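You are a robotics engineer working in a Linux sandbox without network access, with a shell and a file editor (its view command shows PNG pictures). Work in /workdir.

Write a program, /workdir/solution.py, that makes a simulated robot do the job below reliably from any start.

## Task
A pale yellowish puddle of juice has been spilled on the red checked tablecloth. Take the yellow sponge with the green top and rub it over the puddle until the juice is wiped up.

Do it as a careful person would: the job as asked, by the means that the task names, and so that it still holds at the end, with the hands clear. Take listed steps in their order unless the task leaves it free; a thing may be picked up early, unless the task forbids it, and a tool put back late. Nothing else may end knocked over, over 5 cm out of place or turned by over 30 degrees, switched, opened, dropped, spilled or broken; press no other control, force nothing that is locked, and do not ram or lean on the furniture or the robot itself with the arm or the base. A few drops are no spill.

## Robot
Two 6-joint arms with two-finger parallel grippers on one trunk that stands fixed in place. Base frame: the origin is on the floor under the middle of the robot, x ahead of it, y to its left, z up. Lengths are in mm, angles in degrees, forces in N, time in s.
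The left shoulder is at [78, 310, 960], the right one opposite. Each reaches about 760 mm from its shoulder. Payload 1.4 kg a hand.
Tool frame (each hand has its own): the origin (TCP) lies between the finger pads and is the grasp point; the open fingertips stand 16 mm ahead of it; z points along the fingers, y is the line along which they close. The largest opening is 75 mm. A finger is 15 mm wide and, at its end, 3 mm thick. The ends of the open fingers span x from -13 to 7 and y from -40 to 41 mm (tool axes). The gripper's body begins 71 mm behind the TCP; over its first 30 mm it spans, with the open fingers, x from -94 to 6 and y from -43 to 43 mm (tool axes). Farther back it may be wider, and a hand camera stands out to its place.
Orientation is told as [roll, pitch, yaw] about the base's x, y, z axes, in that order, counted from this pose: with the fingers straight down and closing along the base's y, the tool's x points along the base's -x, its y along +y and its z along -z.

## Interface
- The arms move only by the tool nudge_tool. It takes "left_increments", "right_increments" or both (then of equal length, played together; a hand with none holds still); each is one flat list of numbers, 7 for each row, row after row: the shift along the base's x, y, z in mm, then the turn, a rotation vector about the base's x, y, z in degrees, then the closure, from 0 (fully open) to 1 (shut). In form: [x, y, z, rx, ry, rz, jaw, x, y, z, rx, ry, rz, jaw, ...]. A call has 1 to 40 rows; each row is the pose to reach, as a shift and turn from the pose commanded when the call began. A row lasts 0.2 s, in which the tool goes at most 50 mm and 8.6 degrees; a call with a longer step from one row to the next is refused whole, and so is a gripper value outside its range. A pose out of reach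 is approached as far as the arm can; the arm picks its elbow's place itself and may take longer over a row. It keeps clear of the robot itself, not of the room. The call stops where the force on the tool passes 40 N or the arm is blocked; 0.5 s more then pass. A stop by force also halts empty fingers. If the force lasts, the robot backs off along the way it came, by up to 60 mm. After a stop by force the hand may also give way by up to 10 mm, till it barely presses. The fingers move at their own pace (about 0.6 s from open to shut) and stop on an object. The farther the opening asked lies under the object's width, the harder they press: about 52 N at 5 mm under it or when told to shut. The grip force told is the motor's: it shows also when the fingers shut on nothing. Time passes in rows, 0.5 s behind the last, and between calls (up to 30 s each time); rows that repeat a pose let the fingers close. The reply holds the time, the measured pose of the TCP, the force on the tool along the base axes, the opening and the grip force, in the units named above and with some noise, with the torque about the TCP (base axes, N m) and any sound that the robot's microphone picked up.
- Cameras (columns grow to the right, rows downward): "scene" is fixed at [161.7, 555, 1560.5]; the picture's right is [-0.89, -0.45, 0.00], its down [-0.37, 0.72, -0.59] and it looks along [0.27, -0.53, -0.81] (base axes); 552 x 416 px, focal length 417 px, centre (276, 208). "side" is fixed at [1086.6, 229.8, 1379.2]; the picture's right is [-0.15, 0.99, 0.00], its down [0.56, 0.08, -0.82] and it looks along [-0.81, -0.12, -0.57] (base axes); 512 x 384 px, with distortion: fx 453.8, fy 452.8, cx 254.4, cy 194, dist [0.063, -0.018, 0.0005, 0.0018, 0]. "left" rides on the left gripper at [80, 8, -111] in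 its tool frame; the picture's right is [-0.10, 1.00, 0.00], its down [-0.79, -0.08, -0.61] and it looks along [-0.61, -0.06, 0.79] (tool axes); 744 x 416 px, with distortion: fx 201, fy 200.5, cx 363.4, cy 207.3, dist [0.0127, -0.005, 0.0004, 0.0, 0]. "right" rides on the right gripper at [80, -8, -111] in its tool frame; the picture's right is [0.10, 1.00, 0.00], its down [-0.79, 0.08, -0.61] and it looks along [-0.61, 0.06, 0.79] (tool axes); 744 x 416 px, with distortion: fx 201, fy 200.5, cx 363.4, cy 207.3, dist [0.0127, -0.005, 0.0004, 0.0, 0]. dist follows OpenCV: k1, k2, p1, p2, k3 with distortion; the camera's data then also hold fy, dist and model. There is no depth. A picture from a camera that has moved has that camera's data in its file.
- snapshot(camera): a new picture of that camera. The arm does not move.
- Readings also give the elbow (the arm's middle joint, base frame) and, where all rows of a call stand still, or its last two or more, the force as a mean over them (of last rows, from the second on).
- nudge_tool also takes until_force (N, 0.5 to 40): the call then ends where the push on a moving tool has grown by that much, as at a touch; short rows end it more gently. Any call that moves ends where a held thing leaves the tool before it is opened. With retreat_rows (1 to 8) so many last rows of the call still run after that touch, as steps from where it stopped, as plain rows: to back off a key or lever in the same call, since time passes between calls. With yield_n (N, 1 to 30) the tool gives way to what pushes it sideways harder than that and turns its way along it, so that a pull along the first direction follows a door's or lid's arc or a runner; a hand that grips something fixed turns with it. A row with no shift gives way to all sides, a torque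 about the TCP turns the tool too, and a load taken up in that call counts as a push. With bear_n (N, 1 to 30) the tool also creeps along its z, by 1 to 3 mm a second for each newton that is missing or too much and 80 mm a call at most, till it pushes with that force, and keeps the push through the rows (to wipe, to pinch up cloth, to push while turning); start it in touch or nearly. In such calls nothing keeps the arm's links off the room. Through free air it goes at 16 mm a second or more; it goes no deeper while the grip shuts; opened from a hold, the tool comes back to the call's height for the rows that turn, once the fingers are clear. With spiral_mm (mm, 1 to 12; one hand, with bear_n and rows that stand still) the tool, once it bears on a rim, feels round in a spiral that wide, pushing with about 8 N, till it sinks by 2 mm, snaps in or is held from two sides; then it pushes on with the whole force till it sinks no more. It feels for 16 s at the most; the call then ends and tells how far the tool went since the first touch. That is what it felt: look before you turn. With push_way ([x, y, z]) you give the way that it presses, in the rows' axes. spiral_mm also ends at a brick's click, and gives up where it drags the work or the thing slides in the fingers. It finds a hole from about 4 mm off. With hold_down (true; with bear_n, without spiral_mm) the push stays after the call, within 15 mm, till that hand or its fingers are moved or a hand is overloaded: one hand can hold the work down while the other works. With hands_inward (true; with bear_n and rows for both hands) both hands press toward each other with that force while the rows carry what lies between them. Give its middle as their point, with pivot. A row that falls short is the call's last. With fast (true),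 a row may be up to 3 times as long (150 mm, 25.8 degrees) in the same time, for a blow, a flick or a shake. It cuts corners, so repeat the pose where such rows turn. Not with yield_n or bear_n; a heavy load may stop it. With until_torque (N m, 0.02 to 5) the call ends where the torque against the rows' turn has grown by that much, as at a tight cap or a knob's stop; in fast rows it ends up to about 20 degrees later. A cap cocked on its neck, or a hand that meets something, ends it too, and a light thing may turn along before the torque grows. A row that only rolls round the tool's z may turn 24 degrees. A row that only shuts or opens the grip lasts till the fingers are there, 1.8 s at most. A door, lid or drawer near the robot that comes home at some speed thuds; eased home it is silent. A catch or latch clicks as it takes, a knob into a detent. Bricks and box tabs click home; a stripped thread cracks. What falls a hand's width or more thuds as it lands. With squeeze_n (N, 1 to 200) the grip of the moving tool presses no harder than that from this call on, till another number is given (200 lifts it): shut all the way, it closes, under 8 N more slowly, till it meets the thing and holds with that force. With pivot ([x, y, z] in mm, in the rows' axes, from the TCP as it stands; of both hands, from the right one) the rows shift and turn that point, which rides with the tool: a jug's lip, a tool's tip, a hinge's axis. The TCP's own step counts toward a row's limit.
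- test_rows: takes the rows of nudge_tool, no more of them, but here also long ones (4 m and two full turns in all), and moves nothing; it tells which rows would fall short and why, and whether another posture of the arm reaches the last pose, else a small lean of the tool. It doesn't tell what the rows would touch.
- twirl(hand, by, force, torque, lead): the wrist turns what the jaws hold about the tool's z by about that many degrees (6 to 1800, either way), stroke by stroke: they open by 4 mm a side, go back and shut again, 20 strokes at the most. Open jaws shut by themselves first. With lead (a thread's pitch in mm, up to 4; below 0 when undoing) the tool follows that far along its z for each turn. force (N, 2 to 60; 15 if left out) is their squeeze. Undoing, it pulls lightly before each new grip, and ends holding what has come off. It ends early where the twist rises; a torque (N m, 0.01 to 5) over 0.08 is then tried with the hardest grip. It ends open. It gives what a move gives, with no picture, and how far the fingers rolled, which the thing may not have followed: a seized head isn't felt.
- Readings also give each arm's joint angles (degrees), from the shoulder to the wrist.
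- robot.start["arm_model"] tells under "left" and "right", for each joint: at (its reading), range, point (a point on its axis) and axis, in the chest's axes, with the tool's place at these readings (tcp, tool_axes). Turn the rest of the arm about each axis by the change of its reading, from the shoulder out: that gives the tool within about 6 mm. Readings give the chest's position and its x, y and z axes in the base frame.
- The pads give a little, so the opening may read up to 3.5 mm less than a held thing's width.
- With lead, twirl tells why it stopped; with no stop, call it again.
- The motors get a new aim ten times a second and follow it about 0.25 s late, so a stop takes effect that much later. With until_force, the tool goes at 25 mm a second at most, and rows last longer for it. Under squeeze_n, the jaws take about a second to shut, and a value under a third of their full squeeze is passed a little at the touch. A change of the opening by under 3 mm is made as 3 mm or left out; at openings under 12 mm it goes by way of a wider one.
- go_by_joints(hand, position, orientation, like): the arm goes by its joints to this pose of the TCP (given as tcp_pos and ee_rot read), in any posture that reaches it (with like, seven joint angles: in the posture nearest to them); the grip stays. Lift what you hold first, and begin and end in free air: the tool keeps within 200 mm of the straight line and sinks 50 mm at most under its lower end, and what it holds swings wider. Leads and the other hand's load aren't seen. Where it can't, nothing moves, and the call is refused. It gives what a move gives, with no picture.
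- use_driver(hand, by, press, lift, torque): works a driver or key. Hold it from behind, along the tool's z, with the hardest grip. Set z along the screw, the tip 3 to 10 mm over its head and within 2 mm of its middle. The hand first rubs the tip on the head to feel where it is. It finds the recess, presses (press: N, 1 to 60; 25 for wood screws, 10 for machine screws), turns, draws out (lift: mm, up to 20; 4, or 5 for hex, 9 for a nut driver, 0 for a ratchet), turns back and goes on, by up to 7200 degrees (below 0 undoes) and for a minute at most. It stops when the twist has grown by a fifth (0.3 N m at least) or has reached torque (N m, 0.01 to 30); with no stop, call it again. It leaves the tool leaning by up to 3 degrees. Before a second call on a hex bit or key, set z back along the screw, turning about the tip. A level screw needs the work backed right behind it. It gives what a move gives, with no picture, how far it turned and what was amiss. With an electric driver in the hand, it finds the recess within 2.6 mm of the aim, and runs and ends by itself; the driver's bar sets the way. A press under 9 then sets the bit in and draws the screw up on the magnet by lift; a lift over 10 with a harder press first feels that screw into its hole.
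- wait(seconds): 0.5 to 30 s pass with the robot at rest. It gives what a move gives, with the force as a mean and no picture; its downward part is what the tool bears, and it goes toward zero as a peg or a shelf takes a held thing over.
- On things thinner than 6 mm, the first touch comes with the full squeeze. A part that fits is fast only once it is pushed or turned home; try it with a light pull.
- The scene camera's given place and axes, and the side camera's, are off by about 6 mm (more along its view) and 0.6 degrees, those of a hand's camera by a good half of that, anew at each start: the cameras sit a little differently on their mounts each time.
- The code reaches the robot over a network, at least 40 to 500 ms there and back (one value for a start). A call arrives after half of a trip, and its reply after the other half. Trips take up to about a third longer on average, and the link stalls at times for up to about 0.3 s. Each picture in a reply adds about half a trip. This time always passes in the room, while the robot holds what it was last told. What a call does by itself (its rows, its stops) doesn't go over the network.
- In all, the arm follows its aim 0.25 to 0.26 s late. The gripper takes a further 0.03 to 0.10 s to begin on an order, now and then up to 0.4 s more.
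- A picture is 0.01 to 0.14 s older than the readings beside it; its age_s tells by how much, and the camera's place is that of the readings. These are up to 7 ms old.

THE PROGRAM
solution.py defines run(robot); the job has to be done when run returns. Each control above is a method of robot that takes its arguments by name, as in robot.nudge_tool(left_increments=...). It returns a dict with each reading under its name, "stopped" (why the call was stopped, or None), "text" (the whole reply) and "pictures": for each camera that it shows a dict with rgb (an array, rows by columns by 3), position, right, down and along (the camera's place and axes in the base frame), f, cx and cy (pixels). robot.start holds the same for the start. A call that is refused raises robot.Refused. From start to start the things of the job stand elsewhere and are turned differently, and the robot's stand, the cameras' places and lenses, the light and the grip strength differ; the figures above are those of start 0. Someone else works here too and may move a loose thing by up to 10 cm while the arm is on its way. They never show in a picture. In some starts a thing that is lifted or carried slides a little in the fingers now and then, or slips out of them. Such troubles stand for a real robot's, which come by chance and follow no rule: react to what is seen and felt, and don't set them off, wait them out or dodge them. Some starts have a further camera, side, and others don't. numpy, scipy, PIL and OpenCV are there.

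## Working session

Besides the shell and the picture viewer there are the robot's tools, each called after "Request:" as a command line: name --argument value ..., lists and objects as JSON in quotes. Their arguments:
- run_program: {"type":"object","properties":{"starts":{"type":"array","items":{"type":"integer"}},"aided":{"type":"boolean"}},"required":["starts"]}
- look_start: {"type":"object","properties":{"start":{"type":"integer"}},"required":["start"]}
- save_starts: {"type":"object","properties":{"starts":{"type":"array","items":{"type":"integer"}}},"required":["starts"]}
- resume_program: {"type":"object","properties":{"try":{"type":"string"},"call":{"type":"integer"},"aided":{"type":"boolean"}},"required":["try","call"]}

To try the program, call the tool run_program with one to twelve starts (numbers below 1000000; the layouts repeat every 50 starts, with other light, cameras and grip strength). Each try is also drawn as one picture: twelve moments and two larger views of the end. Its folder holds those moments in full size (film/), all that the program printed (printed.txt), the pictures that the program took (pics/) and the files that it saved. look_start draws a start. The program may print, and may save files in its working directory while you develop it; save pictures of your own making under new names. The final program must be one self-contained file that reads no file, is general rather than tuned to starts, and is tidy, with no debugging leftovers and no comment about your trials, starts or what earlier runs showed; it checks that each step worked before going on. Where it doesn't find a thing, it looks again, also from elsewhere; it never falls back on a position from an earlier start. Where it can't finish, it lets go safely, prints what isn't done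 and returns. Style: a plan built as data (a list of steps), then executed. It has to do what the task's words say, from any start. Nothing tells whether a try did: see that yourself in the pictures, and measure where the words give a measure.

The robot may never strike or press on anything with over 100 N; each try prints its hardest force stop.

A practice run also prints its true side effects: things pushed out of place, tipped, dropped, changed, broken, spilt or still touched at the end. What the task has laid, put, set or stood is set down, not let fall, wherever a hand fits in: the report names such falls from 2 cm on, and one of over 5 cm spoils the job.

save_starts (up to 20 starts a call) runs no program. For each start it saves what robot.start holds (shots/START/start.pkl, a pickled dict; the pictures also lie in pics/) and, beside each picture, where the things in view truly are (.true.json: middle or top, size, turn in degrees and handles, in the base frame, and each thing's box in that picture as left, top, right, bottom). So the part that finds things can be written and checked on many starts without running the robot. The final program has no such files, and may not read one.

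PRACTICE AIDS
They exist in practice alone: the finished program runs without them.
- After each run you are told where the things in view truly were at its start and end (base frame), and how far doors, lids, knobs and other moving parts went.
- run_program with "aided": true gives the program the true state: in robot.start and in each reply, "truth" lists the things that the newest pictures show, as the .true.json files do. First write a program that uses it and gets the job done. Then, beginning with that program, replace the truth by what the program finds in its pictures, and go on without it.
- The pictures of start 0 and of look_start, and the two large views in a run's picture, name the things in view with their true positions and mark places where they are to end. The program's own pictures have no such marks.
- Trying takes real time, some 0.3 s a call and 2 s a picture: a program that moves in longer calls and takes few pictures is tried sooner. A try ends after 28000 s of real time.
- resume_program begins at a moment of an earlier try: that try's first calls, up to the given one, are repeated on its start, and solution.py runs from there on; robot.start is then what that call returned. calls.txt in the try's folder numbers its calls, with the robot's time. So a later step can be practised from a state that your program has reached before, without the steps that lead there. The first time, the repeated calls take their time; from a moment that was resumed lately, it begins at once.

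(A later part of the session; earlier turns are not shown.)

View /workdir/m.png

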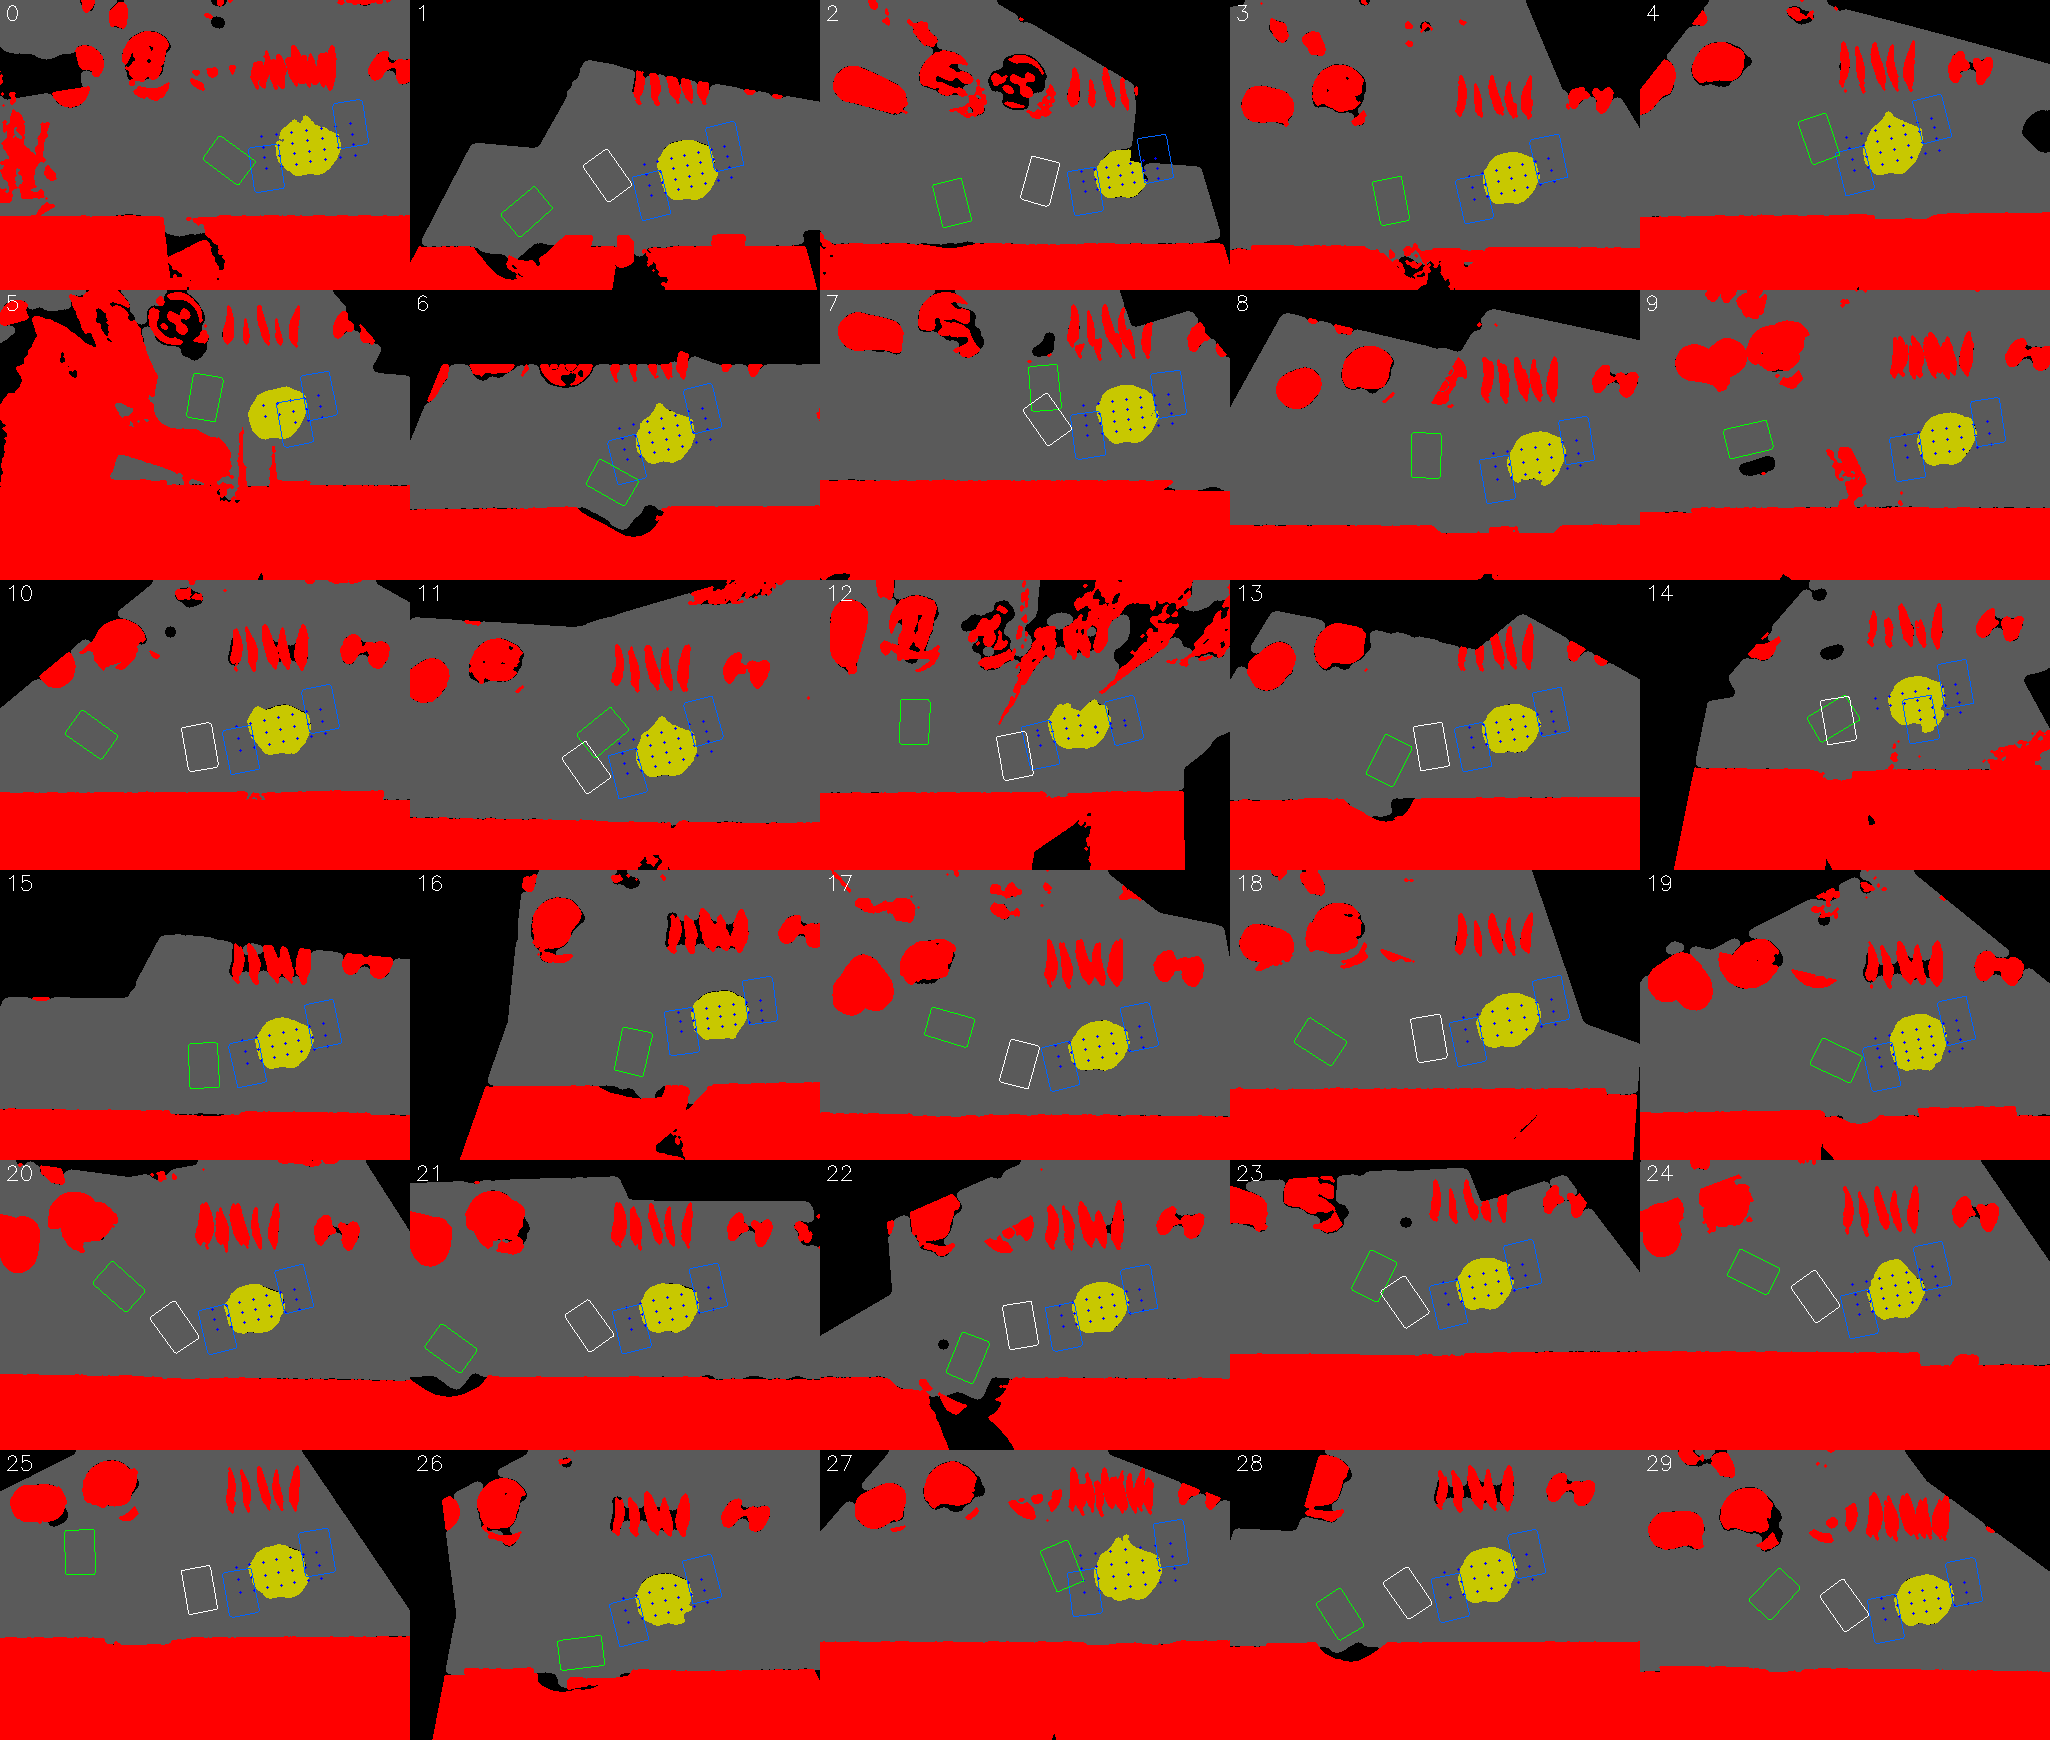

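```bash
cd /workdir && cat build.sh && cat src/a_head.py src/b_view.py src/c_map.py
```

```text
#!/bin/bash
cd /workdir; cat src/[a-f]_*.py > sol.py
if [ "$1" = final ]; then cp sol.py solution.py; else cat sol.py dbg.py $1 > solution.py; fi
python3 -m pyflakes sol.py 2>/dev/null; python3 -c "import sol"
"""Wipe a puddle of juice off the tablecloth with the sponge.

Lengths are in mm and angles in degrees, in the robot's base frame.
"""
from collections import namedtuple
from functools import lru_cache
from itertools import product

import cv2
import numpy as np
from scipy import ndimage
from scipy.optimize import least_squares
from scipy.spatial.transform import Rotation

TABLE_Z = 760.0                 # nominal; each grasp measures the height anew
SPONGE_L, SPONGE_W, SPONGE_H = 93.0, 63.0, 32.0
SPONGE_CORNER = 7.0             # radius of its upright edges
SCOURER_H = 6.0                 # thickness of its green layer

# Outline of an open finger as the hand camera sees it, in the tool frame.
FINGER_EDGE = np.array([[-22, 37.5, -15], [-9, 37.5, 2], [4, 37.5, 16.5],
                        [5, 41, 15.5], [5, 46.5, -12], [5, 54.5, -31]])
FINGER_ROOT = np.array([[5, 66, -50], [5, 66, -75], [-50, 37.5, -45]])
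PALM = np.array([[5, -66, -60], [5, 66, -60], [5, 45, -125], [5, -45, -125]])

OPENING = 75.0
TIP_LENGTH = 16.0               # from the TCP to the fingertips
TIP_CLEARANCE = 10.0            # from the fingertips to the table in a grasp
GRIP_WIDTH = 36.0               # the foam is pinched to this width
HOLD_FORCE = 2.0                # least grip force that shows foam between the fingers, N
HOVER = 42.0                    # height over the grasp of the last look
CARRY = 30.0                    # height over the table of a carried sponge
BACKLASH = 15.0                 # by so much the soft arm falls short when it starts upward
LEAST_ELBOW_BEND = 30.0
PARK = {"left": np.array([270.0, 520.0, 960.0]), "right": np.array([300.0, -400.0, 960.0])}
LOOKOUTS = [("left", 330.0), ("left", 150.0), ("right", 0.0), ("right", -200.0)]  # hand and y

WIPE_MARGIN = 14.0              # the strokes cover so much more than the juice that was seen
LANE_SPACING = 28.0
THING_CLEARANCE = 12.0          # from the wiping sponge to other things
DRAG = (12.0, 32.0)             # the hand trails its command by this much when it rubs lightly
MOST_ATTEMPTS = 14
MOST_WIPES = 4

DRY_TINT, WET_TINT = 0.05, 0.06
SPONGE_GLOW = 38.0              # the foam tints the cloth this far round it
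CELL = 2.0                      # the table is mapped in cells of this size
GRID = np.stack(np.meshgrid(np.arange(260, 840, CELL), np.arange(-480, 560, CELL), [TABLE_Z],
                            indexing="ij"), -1)[:, :, 0]

UP = np.array([0.0, 0.0, 1.0])
FINGERS_DOWN = np.diag([-1.0, 1.0, -1.0])


# ---------------------------------------------------------------- geometry

def turn(vector):
    return cv2.Rodrigues(np.radians(np.asarray(vector, float)))[0]


def turn_vector(matrix):
    return Rotation.from_matrix(matrix).as_rotvec(degrees=True)


def remainder(move, done):
    """What is left of a move (a shift and a turn vector) after part of it is done."""
    return np.r_[move[:3] - done[:3], turn_vector(turn(move[3:]) @ turn(done[3:]).T)]


def heading(yaw):
    return np.array([np.cos(np.radians(yaw)), np.sin(np.radians(yaw)), 0.0])


def bearing(vector):
    return np.degrees(np.arctan2(vector[1], vector[0]))


def wrap(angle, period=360.0):
    return (angle + period / 2) % period - period / 2


def flat_distance(a, b):
    return float(np.hypot(a[0] - b[0], a[1] - b[1]))


def tool_axes(yaw, tilt, roll=0.0):
    """Fingers down, leaning by tilt toward the heading yaw and by roll to its left."""
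    return turn(yaw * UP) @ turn([roll, 0, 0]) @ turn([0, -tilt, 0]) @ FINGERS_DOWN


def tool_yaw(tool):
    return bearing(np.cross(tool[:, 1], UP))


def read_pose(reply, hand):
    angles = Rotation.from_euler("xyz", reply[hand + "_ee_rot"], degrees=True)
    return np.array(reply[hand + "_tcp_pos"], float), angles.as_matrix() @ FINGERS_DOWN


# ------------------------------------------------------------------ vision

class View:
    """One picture with its camera; for a hand camera also the tool's pose."""

    def __init__(self, picture, tool=None):
        self.rgb = np.asarray(picture["rgb"])[..., :3].astype(np.float32)
        self.position = np.array(picture["position"], float)
        self.axes = np.array([picture[k] for k in ("right", "down", "along")], float)
        self.focal = np.array([picture["f"], picture.get("fy") or picture["f"]], float)
        self.centre = np.array([picture["cx"], picture["cy"]], float)
        dist = picture.get("dist")
        self.dist = np.zeros(5) if dist is None else np.array(dist, float)
        self.tool = tool

    def ideal(self, points):
        """Distortion-free picture coordinates of points, in focal lengths."""
        local = (np.asarray(points, float) - self.position) @ self.axes.T
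        return local[..., :2] / np.maximum(local[..., 2:], 1e-3)

    def project(self, points):
        xy = self.ideal(points)
        x, y = np.moveaxis(np.clip(xy, -2.2, 2.2), -1, 0)
        k1, k2, p1, p2, k3 = self.dist
        r2 = x * x + y * y
        gain = 1 + r2 * (k1 + r2 * (k2 + r2 * k3))
        bent = np.stack([x * gain + 2 * p1 * x * y + p2 * (r2 + 2 * x * x),
                         y * gain + 2 * p2 * x * y + p1 * (r2 + 2 * y * y)], -1)
        return np.where(r2[..., None] < 4.8, bent, 3 * np.clip(xy, -9, 9)) * self.focal + self.centre

    def undistort(self, pixels):
        bent = (np.asarray(pixels, float) - self.centre) / self.focal
        return cv2.undistortPoints(bent.reshape(-1, 1, 2), np.eye(3), self.dist)[:, 0]

    def onto_plane(self, pixels, z):
        xy = self.undistort(pixels)
        rays = np.c_[xy, np.ones(len(xy))] @ self.axes
        return self.position + rays * (z - self.position[2]) / np.minimum(rays[:, 2:], -1e-3)

    def from_tool(self, points):
        return self.tool[0] + np.asarray(points) @ self.tool[1].T

    def usable(self):
        """Pixels away from the border and from the camera's own open gripper."""
        mask = np.zeros(self.rgb.shape[:2], np.uint8)
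        mask[2:-2, 2:-2] = 1
        if self.tool is not None:
            finger = np.vstack([FINGER_EDGE, FINGER_ROOT])
            for part in (finger, finger * [1, -1, 1], PALM):
                outline = self.project(self.from_tool(part)).round().astype(np.int32)
                cv2.fillPoly(mask, [outline], 0)
                cv2.polylines(mask, [outline], True, 0, 7)
        return mask > 0


def finger_contrast(view, offsets):
    """How well the fingers' outline fits the picture for each shift of the camera on its mount."""
    shade = np.log(cv2.GaussianBlur(view.rgb[..., 0], (0, 0), 0.8) + 10)
    total = np.zeros(len(offsets))
    for side in (1, -1):
        edge = FINGER_EDGE * [1, side, 1]
        line = np.vstack([np.linspace(a, b, 8, endpoint=False) for a, b in zip(edge, edge[1:])])
        outline = view.project(view.from_tool(line))
        normal = np.gradient(outline, axis=0)[:, ::-1] * [1, -1]
        normal /= np.linalg.norm(normal, axis=1, keepdims=True)
        normal *= np.sign(np.sum(normal * (outline - outline.mean(0))))
        pixels = view.project(view.from_tool(line[None] - offsets[:, None]))
        outside, inside = (ndimage.map_coordinates(shade, (pixels + d * normal).T[::-1], order=1)
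                           for d in (1.5, -1.5))
        total += np.tanh((outside - inside) / 0.6).mean(0)
    return total


def mount_offset(views):
    """The hand camera's true place less its given one, in the tool frame."""
    best = np.zeros(3)
    for span, step in ((13.5, 1.5), (1.5, 0.3)):
        ticks = np.arange(-span, span + step / 2, step)
        offsets = best + np.stack(np.meshgrid(ticks, ticks, ticks), -1).reshape(-1, 3)
        score = np.mean([finger_contrast(view, offsets) for view in views], axis=0)
        best = offsets[np.argmax(score - 6e-4 * np.sum(offsets ** 2, axis=1))]
    return best


# top: middle of the green face; lean: how the picture's level differs from the true one
Sponge = namedtuple("Sponge", "top yaw lean misfit")


def scourer_points(top, yaw, lean):
    """Points whose hull is the sponge's green layer."""
    angles = np.radians(np.arange(0, 360, 22.5) + 11.25)
    way = np.c_[np.cos(angles), np.sin(angles)]
    core = np.sign(way) * (np.array([SPONGE_L, SPONGE_W]) / 2 - SPONGE_CORNER)
    rings = [np.c_[core + way * (SPONGE_CORNER - inset), np.full(len(way), -depth)]
             for inset, depth in ((1.5, 0), (0, 1.5), (0, SCOURER_H))]
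    return top + np.vstack(rings) @ (turn([*lean, 0]) @ turn(yaw * UP)).T


def hull_distance(points, corners):
    """Signed distance of picture points from the convex hull of corners."""
    hull = corners[cv2.convexHull(corners.astype(np.float32), returnPoints=False)[:, 0]]
    normal = (np.roll(hull, -1, 0) - hull)[:, ::-1] * [1, -1]
    normal /= np.linalg.norm(normal, axis=1, keepdims=True) + 1e-12
    return np.max(points @ normal.T - np.sum(hull * normal, 1), axis=1)


def fit_sponge(view, outline, guess, yaw):
    """Fit the green layer to outline pixels; a hand camera's height and level are left looser."""
    seen = view.undistort(outline) * view.focal[0]
    slack = np.array([2.0, 0.1, 0.1] if view.tool is None else [12.0, 4.0, 4.0])
    weight = np.sqrt(40 / len(seen))

    def gaps(x):
        return hull_distance(seen, view.ideal(scourer_points(x[:3], x[3], x[4:])) * view.focal[0])

    def residuals(x):
        gap = gaps(x)
        return np.r_[weight * gap / (1 + gap ** 2) ** 0.25, 0.5 * np.r_[x[2] - guess[2], x[4:]] / slack]

    fits = [least_squares(residuals, np.r_[guess, yaw + quarter, 0, 0], max_nfev=40) for quarter in (0, 90)]
    x = min(fits, key=lambda fit: fit.cost).x
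    pixel = np.linalg.norm(x[:3] - view.position) / view.focal[0]
    return Sponge(x[:3], wrap(x[3], 180), x[4:], np.percentile(np.abs(gaps(x)), 85) * pixel)


def sponge_colours(rgb):
    """Masks of the scourer's green and of the foam's yellow."""
    red, green, blue = cv2.split(rgb)
    is_green = (green > 1.08 * red + 1) & (green > blue)
    return is_green, ~is_green & (green > 1.5 * blue + 2) & (red < 1.7 * green)


def find_sponges(view):
    """The green patches on the table that have the sponge's shape and yellow beside them."""
    zoom = 2
    size = np.array(view.rgb.shape[1::-1]) * zoom
    green, yellow = sponge_colours(cv2.resize(cv2.GaussianBlur(view.rgb, (0, 0), 0.7), tuple(size)))
    green = cv2.morphologyEx(green.astype(np.uint8), cv2.MORPH_OPEN, np.ones((5, 5), np.uint8))
    by_yellow = ndimage.uniform_filter(yellow.astype(np.float32), 11) > 0.15
    usable = view.usable()
    found = []
    for contour in cv2.findContours(green, cv2.RETR_EXTERNAL, cv2.CHAIN_APPROX_NONE)[0]:
        if len(contour) < 60 or by_yellow[contour[:, 0, 1], contour[:, 0, 0]].mean() < 0.08:
            continue
        pixels = (contour[:, 0] + 0.5) / zoom - 0.5
        plan = view.onto_plane(pixels, TABLE_Z + SPONGE_H)[:, :2].astype(np.float32)
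        middle, _, angle = cv2.minAreaRect(plan)
        share = cv2.contourArea(plan) / (SPONGE_L * SPONGE_W)
        if not (0.45 < share < 2.0 and 200 < middle[0] < 850 and abs(middle[1]) < 650):
            continue
        clear = usable[tuple(pixels.round().astype(int).clip(0, size // zoom - 1).T[::-1])]
        if clear.mean() < 0.55:
            continue
        outline = pixels[clear][::max(1, int(clear.sum()) // 120)]
        sponge = fit_sponge(view, outline, np.array([*middle, TABLE_Z + SPONGE_H]), angle)
        if sponge.misfit < 4 and np.linalg.norm(sponge.lean) < 14:
            found.append(sponge)
    return found

def disc(radius):
    size = 2 * int(round(radius / CELL)) + 1
    return cv2.getStructuringElement(cv2.MORPH_ELLIPSE, (size, size))


def grown(mask, radius):
    return cv2.dilate(mask.astype(np.uint8), disc(radius)) > 0


def shrunk(mask, radius):
    return ~grown(~mask, radius)


def patches(mask):
    labels, count = ndimage.label(mask)
    return [labels == k for k in range(1, count + 1)]


def clearance(blocked):
    """For each cell, its distance from the nearest blocked one."""
    return ndimage.distance_transform_edt(np.pad(~blocked, 1))[1:-1, 1:-1] * CELL


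def at_points(cells, points):
    index = (points[..., :2] - GRID[0, 0, :2]) / CELL
    return ndimage.map_coordinates(cells, np.moveaxis(index, -1, 0), order=0, mode="nearest")


class TableMap:
    """A picture redrawn from above on GRID and sorted into dry cloth, wet cloth and the rest.

    The cloth's greys and reds lie on one line in the plane of log(R/G) and
    log(G/B); juice takes away blue and so lifts a colour off that line.
    specks are the wet cells that stand out from the picture's grain; marks
    are all coloured cells but the sponge's.
    """

    def __init__(self, view):
        pixels = view.project(GRID).astype(np.float32)
        drawn = cv2.remap(cv2.GaussianBlur(view.rgb, (0, 0), 0.6), pixels, None, cv2.INTER_LINEAR)
        usable = cv2.remap(view.usable().astype(np.uint8), pixels, None, cv2.INTER_NEAREST) > 0
        rays = GRID - view.position
        steep = -rays[..., 2] > 0.25 * np.linalg.norm(rays, axis=-1)
        self.seen = shrunk(usable & steep, 4)
        red, green, blue = cv2.split(np.log(cv2.GaussianBlur(drawn, (0, 0), 1.0) + 4))
        self.redness = red - green
        self.tint = self.lift_off_cloth(green - blue)
        plain = self.seen & (np.abs(self.tint) < DRY_TINT) & (self.redness > -0.04)
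        self.cloth = plain & grown(shrunk(plain & (self.redness > 0.25), 2), 36)
        coloured = self.seen & ((self.tint > 0.33) | (self.redness < -0.12) | (self.redness > 1.25))
        coloured = grown(shrunk(coloured, 2), 2)
        self.sponge = np.zeros_like(coloured)
        for patch in patches(grown(coloured, 4)):
            if np.sum(patch & (self.redness < -0.12)) * CELL ** 2 > 0.5 * SPONGE_L * SPONGE_W:
                self.sponge |= patch
        tinted = self.seen & (self.tint > WET_TINT)
        self.wet = tinted & ~grown(coloured, 8) & ~grown(self.sponge, 10)
        glow = grown(self.sponge, SPONGE_GLOW)
        self.specks = grown(shrunk(self.wet & ~glow, 3), 3)
        self.marks = (coloured & ~self.sponge) | grown(shrunk(tinted & ~glow, 2), 2)

    def lift_off_cloth(self, yellowness):
        redness = self.redness
        level = yellowness + 0.16 * redness
        reds = self.seen & (redness > 0.2) & (redness < 0.8)
        if reds.sum() < 200:
            return np.ones_like(level)
        tint = level - np.percentile(level[reds], 6) - 0.015
        x, y = np.moveaxis(GRID[..., :2] - GRID[reds][:, :2].mean(0), -1, 0) / 500
        terms = np.stack([np.ones_like(x), redness, redness ** 2, x, y], -1)
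        for limit in (0.045, 0.04, 0.035, 0.035):
            dry = self.seen & (np.abs(tint) < limit) & (redness > 0.06) & (redness < 0.8)
            a, b = terms[dry], level[dry]
            stiffness = np.diag([1e-6, 2e-4, 2e-4, 2e-3, 2e-3]) * (len(a) + 1)
            tint = level - terms @ np.linalg.solve(a.T @ a + stiffness, a.T @ b)
        return tint

    def puddles(self):
        """Broad wet patches with cloth round them and its checks showing through, as (score, mask)."""
        found = []
        for patch in patches(grown(shrunk(self.wet, 10), 10)):
            area = patch.sum() * CELL ** 2
            if not 1500 < area < 25000:
                continue
            ring = grown(patch, 24) & ~grown(patch, 8) & self.seen
            low, high = np.percentile(self.redness[patch], [10, 90])
            if ring.any() and self.cloth[ring].mean() > 0.6 and high > 0.25 and high - low > 0.15:
                found.append((area * self.cloth[ring].mean(), patch))
        return found
```

```bash
cd /workdir && cat src/d_rig.py src/e_grasp.py
```

```text
# ------------------------------------------------------------------- robot

class Setback(Exception):
    """A step did not work; the job is looked at and planned again."""


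class Arm:
    """Kinematics of one arm, to tell which poses it reaches with room to spare."""

    def __init__(self, start, hand):
        model = start["arm_model"][hand]
        chest, origin = np.array(start["chest axes"], float), np.array(start["chest position"], float)
        real = np.linalg.norm(model["axis"], axis=1) > 0.5
        self.angles = np.array(model["at"], float)[real]
        self.low, self.high = (np.array(model["range"], float)[real] + [6, -6]).T
        self.low[2] = LEAST_ELBOW_BEND
        self.points = np.array(model["point"], float)[real] @ chest + origin
        self.axes = np.array(model["axis"], float)[real] @ chest
        self.tool = np.array(model["tcp"]) @ chest + origin, (np.array(model["tool_axes"]) @ chest).T

    def forward(self, angles):
        rotation, shift, points, axes = np.eye(3), np.zeros(3), [], []
        for change, point, axis in zip(angles - self.angles, self.points, self.axes):
            points.append(rotation @ point + shift)
            axes.append(rotation @ axis)
            rotation = rotation @ turn(axis * change)
            shift = points[-1] - rotation @ point
        return rotation @ self.tool[0] + shift, rotation @ self.tool[1], np.array(points), np.array(axes)

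    def outward(self, point):
        return bearing(point - self.points[0])

    def reaches(self, position, tool):
        angles = self.angles.clip(self.low, self.high)
        angles[0] += self.axes[0, 2] * wrap(self.outward(position) - self.outward(self.points[3]))
        least = np.inf
        for count in range(25):
            here, axes_here, points, axes = self.forward(angles)
            error = np.r_[position - here, 3.5 * turn_vector(tool @ axes_here.T)]
            if np.linalg.norm(error) < 1:
                return True
            if count > 5 and np.linalg.norm(error) > 0.97 * least:
                break
            least = np.linalg.norm(error)
            jacobian = np.vstack([np.radians(np.cross(axes, here - points).T), 3.5 * axes.T])
            step = jacobian.T @ np.linalg.solve(jacobian @ jacobian.T + 0.02 * np.eye(6), error)
            angles = (angles + step * min(1, 25 / np.abs(step).max())).clip(self.low, self.high)
        return False


class Rig:
    """The robot's moves and cameras, with its latest readings."""

    def __init__(self, robot):
        self.robot = robot
        self.readings = robot.start
        self.arms = {hand: Arm(robot.start, hand) for hand in PARK}
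        self.opening = {hand: OPENING for hand in PARK}
        pictures = robot.start["pictures"]
        self.fixed_cameras = [name for name in pictures if name not in PARK]
        self.finger_views = {hand: [View(pictures[hand], self.pose(hand))] for hand in PARK}
        self.mounts = {hand: views[0] for hand, views in self.finger_views.items()}
        self.offsets = {hand: mount_offset(views) for hand, views in self.finger_views.items()}

    def pose(self, hand):
        return read_pose(self.readings, hand)

    def look(self, camera, calibrate=False):
        picture = self.robot.snapshot(camera=camera)["pictures"][camera]
        if camera not in PARK:
            return View(picture)
        first, view = self.mounts[camera], View(picture)
        motion = turn(turn_vector(view.axes.T @ first.axes))
        view.tool = view.position + motion @ (first.tool[0] - first.position), motion @ first.tool[1]
        if calibrate:
            self.finger_views[camera] = self.finger_views[camera][-2:] + [View(picture, view.tool)]
            self.offsets[camera] = mount_offset(self.finger_views[camera])
        view.position = view.position + view.tool[1] @ self.offsets[camera]
        return view

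    def send(self, hand, legs, step):
        """Go through legs, step mm a row; tell why the arm stopped, if it did."""
        rows, last = [], np.zeros(6)
        for leg in legs:
            length, angle = np.linalg.norm((leg - last).reshape(2, 3), axis=1)
            count = int(np.ceil(max(length / step, angle / 6, 1)))
            rows.extend(np.linspace(last, leg, count + 1)[1:])
            last = leg
        done, closure = np.zeros(6), 1 - self.opening[hand] / OPENING
        for first in range(0, len(rows), 40):
            part = rows[first:first + 40]
            flat = [float(value) for row in part for value in (*remainder(row, done), closure)]
            self.readings = self.robot.nudge_tool(**{hand + "_increments": flat})
            if self.readings["stopped"]:
                break
            done = part[-1]
        return self.readings["stopped"]

    def play(self, hand, legs, step):
        """Go through legs, each a shift and a turn from the pose commanded now.

        Foam that gives between the fingers can be reported as lost, so the
        move goes on as long as the grip force shows that it is still there.
        """
        legs = np.array(legs, float)
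        for _ in range(4):
            position, tool = self.pose(hand)
            stopped = self.send(hand, legs, step)
            if not stopped:
                return
            if not ("left the tool" in stopped and self.grips(hand)):
                break
            here, axes = self.pose(hand)
            legs = [remainder(leg, np.r_[here - position, turn_vector(axes @ tool.T)]) for leg in legs]
        raise Setback(f"the {hand} arm {stopped}")

    def shift(self, hand, vector, step=12):
        self.play(hand, [[*vector, 0, 0, 0]], step)

    def move(self, hand, position, tool=None, step=25):
        """Go to a pose by the readings; a wide turn leads through the outward heading."""
        here, axes = self.pose(hand)
        tool = axes if tool is None else tool
        swing = tool_yaw(tool) - tool_yaw(axes)
        if abs(swing) > 120:
            self.move(hand, (here + position) / 2, turn(swing / 2 * UP) @ axes, step)
            self.move(hand, position, tool, step)
            return
        self.play(hand, [[*(position - here), *turn_vector(tool @ axes.T)]], step)
        if flat_distance(self.pose(hand)[0], position) > 35:
            raise Setback(f"the {hand} hand did not get where it was sent")

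    def set_opening(self, hand, width):
        self.opening[hand] = width
        for _ in range(3):
            self.shift(hand, np.zeros(3))
            if abs(self.readings[hand + "_grip_width"] - width) < 3:
                return
        raise Setback(f"the {hand} fingers do not move to {width:.0f} mm")

    def grips(self, hand):
        return self.opening[hand] < OPENING and self.readings[hand + "_grip_force"] > HOLD_FORCE

    def rise_to(self, hand, z):
        """Lift the sponge, or draw the empty hand back along its fingers, till it is this high."""
        for _ in range(4):
            position, tool = self.pose(hand)
            lack = z - position[2]
            if lack < 8:
                return
            way = UP if self.grips(hand) else tool[:, 2] / min(tool[2, 2], -0.7)
            self.shift(hand, lack * way + BACKLASH * UP)
        raise Setback(f"the {hand} hand does not rise")

    def lower_to(self, hand, position):
        """Come down in stages, the first of which takes up the arm's backlash."""
        self.move(hand, position + 12 * UP, step=8)
        self.move(hand, position, step=6)
        for _ in range(2):
            excess = self.pose(hand)[0][2] - position[2]
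            if excess > 2.5:
                self.shift(hand, -excess * UP, step=4)

    def touch_down(self, hand):
        """Push down till the hand stops following, then ease off so that the sponge just touches."""
        resisted = 0.0
        for _ in range(14):
            before = self.pose(hand)[0][2]
            self.shift(hand, -8 * UP, step=4)
            z = self.pose(hand)[0][2]
            resisted = max(resisted + 8 - (before - z), 0)
            if resisted > (5 if z < TABLE_Z + SPONGE_H + 10 else 35):
                self.shift(hand, (resisted - 2) * UP, step=4)
                return
        raise Setback("the sponge did not meet the table")

    def park(self, hand):
        if np.linalg.norm(self.pose(hand)[0] - PARK[hand]) > 40:
            self.rise_to(hand, TABLE_Z + 75)
            self.move(hand, PARK[hand], FINGERS_DOWN, step=35)


# ------------------------------------------------------ grasps and strokes

# The middle of the sponge's green face and the heading of its long side.
Place = namedtuple("Place", "x y z yaw")
# tilt, roll: the tool's attitude to the level sponge; back: how far behind its middle it is held
Grasp = namedtuple("Grasp", "tilt roll back")


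def place_at(point, yaw, z=TABLE_Z + SPONGE_H):
    return Place(float(point[0]), float(point[1]), float(z), float(yaw))


def same_place(a, b, distance, angle):
    return flat_distance(a, b) < distance and abs(wrap(a.yaw - b.yaw, 180)) < angle


def grasp_cost(grasp):
    return (grasp.roll / 5) ** 2 + (grasp.back / 9) ** 2 + ((grasp.tilt - 15) / 18) ** 2


GRASPS = sorted((Grasp(tilt, roll, back) for tilt in (0, 10, 20, 25, 30, 35, 40)
                 for roll in (0, 4, -4, 8, -8, 12, -12) for back in (0, 8, 16)), key=grasp_cost)


def grasp_pose(grasp, place):
    """The tool's pose when it holds the sponge at this place."""
    tool = tool_axes(place.yaw, grasp.tilt, grasp.roll)
    height = TIP_CLEARANCE + TIP_LENGTH + 30 * abs(np.sin(np.radians(grasp.roll)))
    behind = grasp.back * heading(place.yaw) + 8 * tool[:, 2] * [1, 1, 0]
    return np.array(place[:3]) + (height - SPONGE_H) * UP - behind, tool


@lru_cache(maxsize=None)
def reached_pose(arm, grasp, place):
    """The grasp's pose at a place from whichever end of the sponge the arm reaches, or None."""
    outward = arm.outward(np.array(place[:3]))
    aside = wrap(place.yaw - outward, 180)
    for angle in (aside, wrap(aside + 180)):
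        position, tool = grasp_pose(grasp, place._replace(yaw=outward + angle))
        if abs(angle) < 112 and arm.reaches(position + HOVER * UP, tool) and arm.reaches(position, tool):
            return position, tool
    return None


def best_grasp(arm, places):
    """The most level and central grasp with which the arm reaches all the places, or None."""
    return next((grasp for grasp in GRASPS
                 if all(reached_pose(arm, grasp, place) for place in places)), None)


def route_cost(arm, places):
    grasp = best_grasp(arm, places)
    return np.inf if grasp is None else grasp_cost(grasp)


def sits_well(view, grasp):
    """Whether a hand's picture shows the sponge's yellow end and green top where the grasp has them."""
    position, tool = grasp_pose(grasp, Place(0, 0, 0, 0))
    end, side = -SPONGE_L / 2, SPONGE_W / 2 - 8
    top = [[end, -side, 0], [end, side, 0], [end / 2, side / 2, 0], [end / 2, -side / 2, 0]]
    face = [[end, -side, -SCOURER_H], [end, side, -SCOURER_H], [end, side, -SPONGE_H], [end, -side, -SPONGE_H]]
    shares = []
    for corners, colour in zip((top, face), sponge_colours(cv2.GaussianBlur(view.rgb, (0, 0), 1.0))):
        inside = np.zeros(colour.shape, np.uint8)
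        outline = view.project(view.from_tool((corners - position) @ tool))
        cv2.fillPoly(inside, [outline.round().astype(np.int32)], 1)
        shares.append(colour[inside > 0].mean())
    sits_well.shares = shares
    return min(shares) > 0.2


def plan_lanes(arm, juice, things):
    """Rows of places for the sponge, each running sideways, from far to near.

    Together they cover the juice with a margin, and they bend back round other things.
    """
    cells = GRID[grown(juice, WIPE_MARGIN)]
    yaw = arm.outward(cells.mean(0)) / 2
    ahead, left = heading(yaw), heading(yaw + 90)
    depth, across = cells @ ahead, cells @ left
    room = clearance(things)
    rim = scourer_points(np.zeros(3), yaw, (0, 0))
    rim = np.vstack([rim, (rim + np.roll(rim, 1, 0)) / 2])
    longest = Grasp(tilt=40, roll=0, back=0)

    def drawn_back(point):
        for retreat in np.arange(0, 70, 5):
            place = place_at(point - retreat * ahead, yaw)
            if at_points(room, place[:3] + rim).min() > THING_CLEARANCE and reached_pose(arm, longest, place):
                return [place]
        return []

    far = max(depth.max() - SPONGE_L / 2 + 4, depth.mean() + 8)
    near = min(depth.min() + SPONGE_L / 2 - 4, depth.mean() - 8)
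    lanes = []
    for level in np.linspace(far, near, int(np.ceil((far - near) / LANE_SPACING)) + 1):
        band = across[np.abs(depth - level) < SPONGE_L / 2]
        if band.size:
            stops = np.linspace(band.max() + 10, band.min() - 10, 7)
            lanes.append([place for stop in stops for place in drawn_back(level * ahead + stop * left)])
    return [lane for lane in lanes if lane]
```

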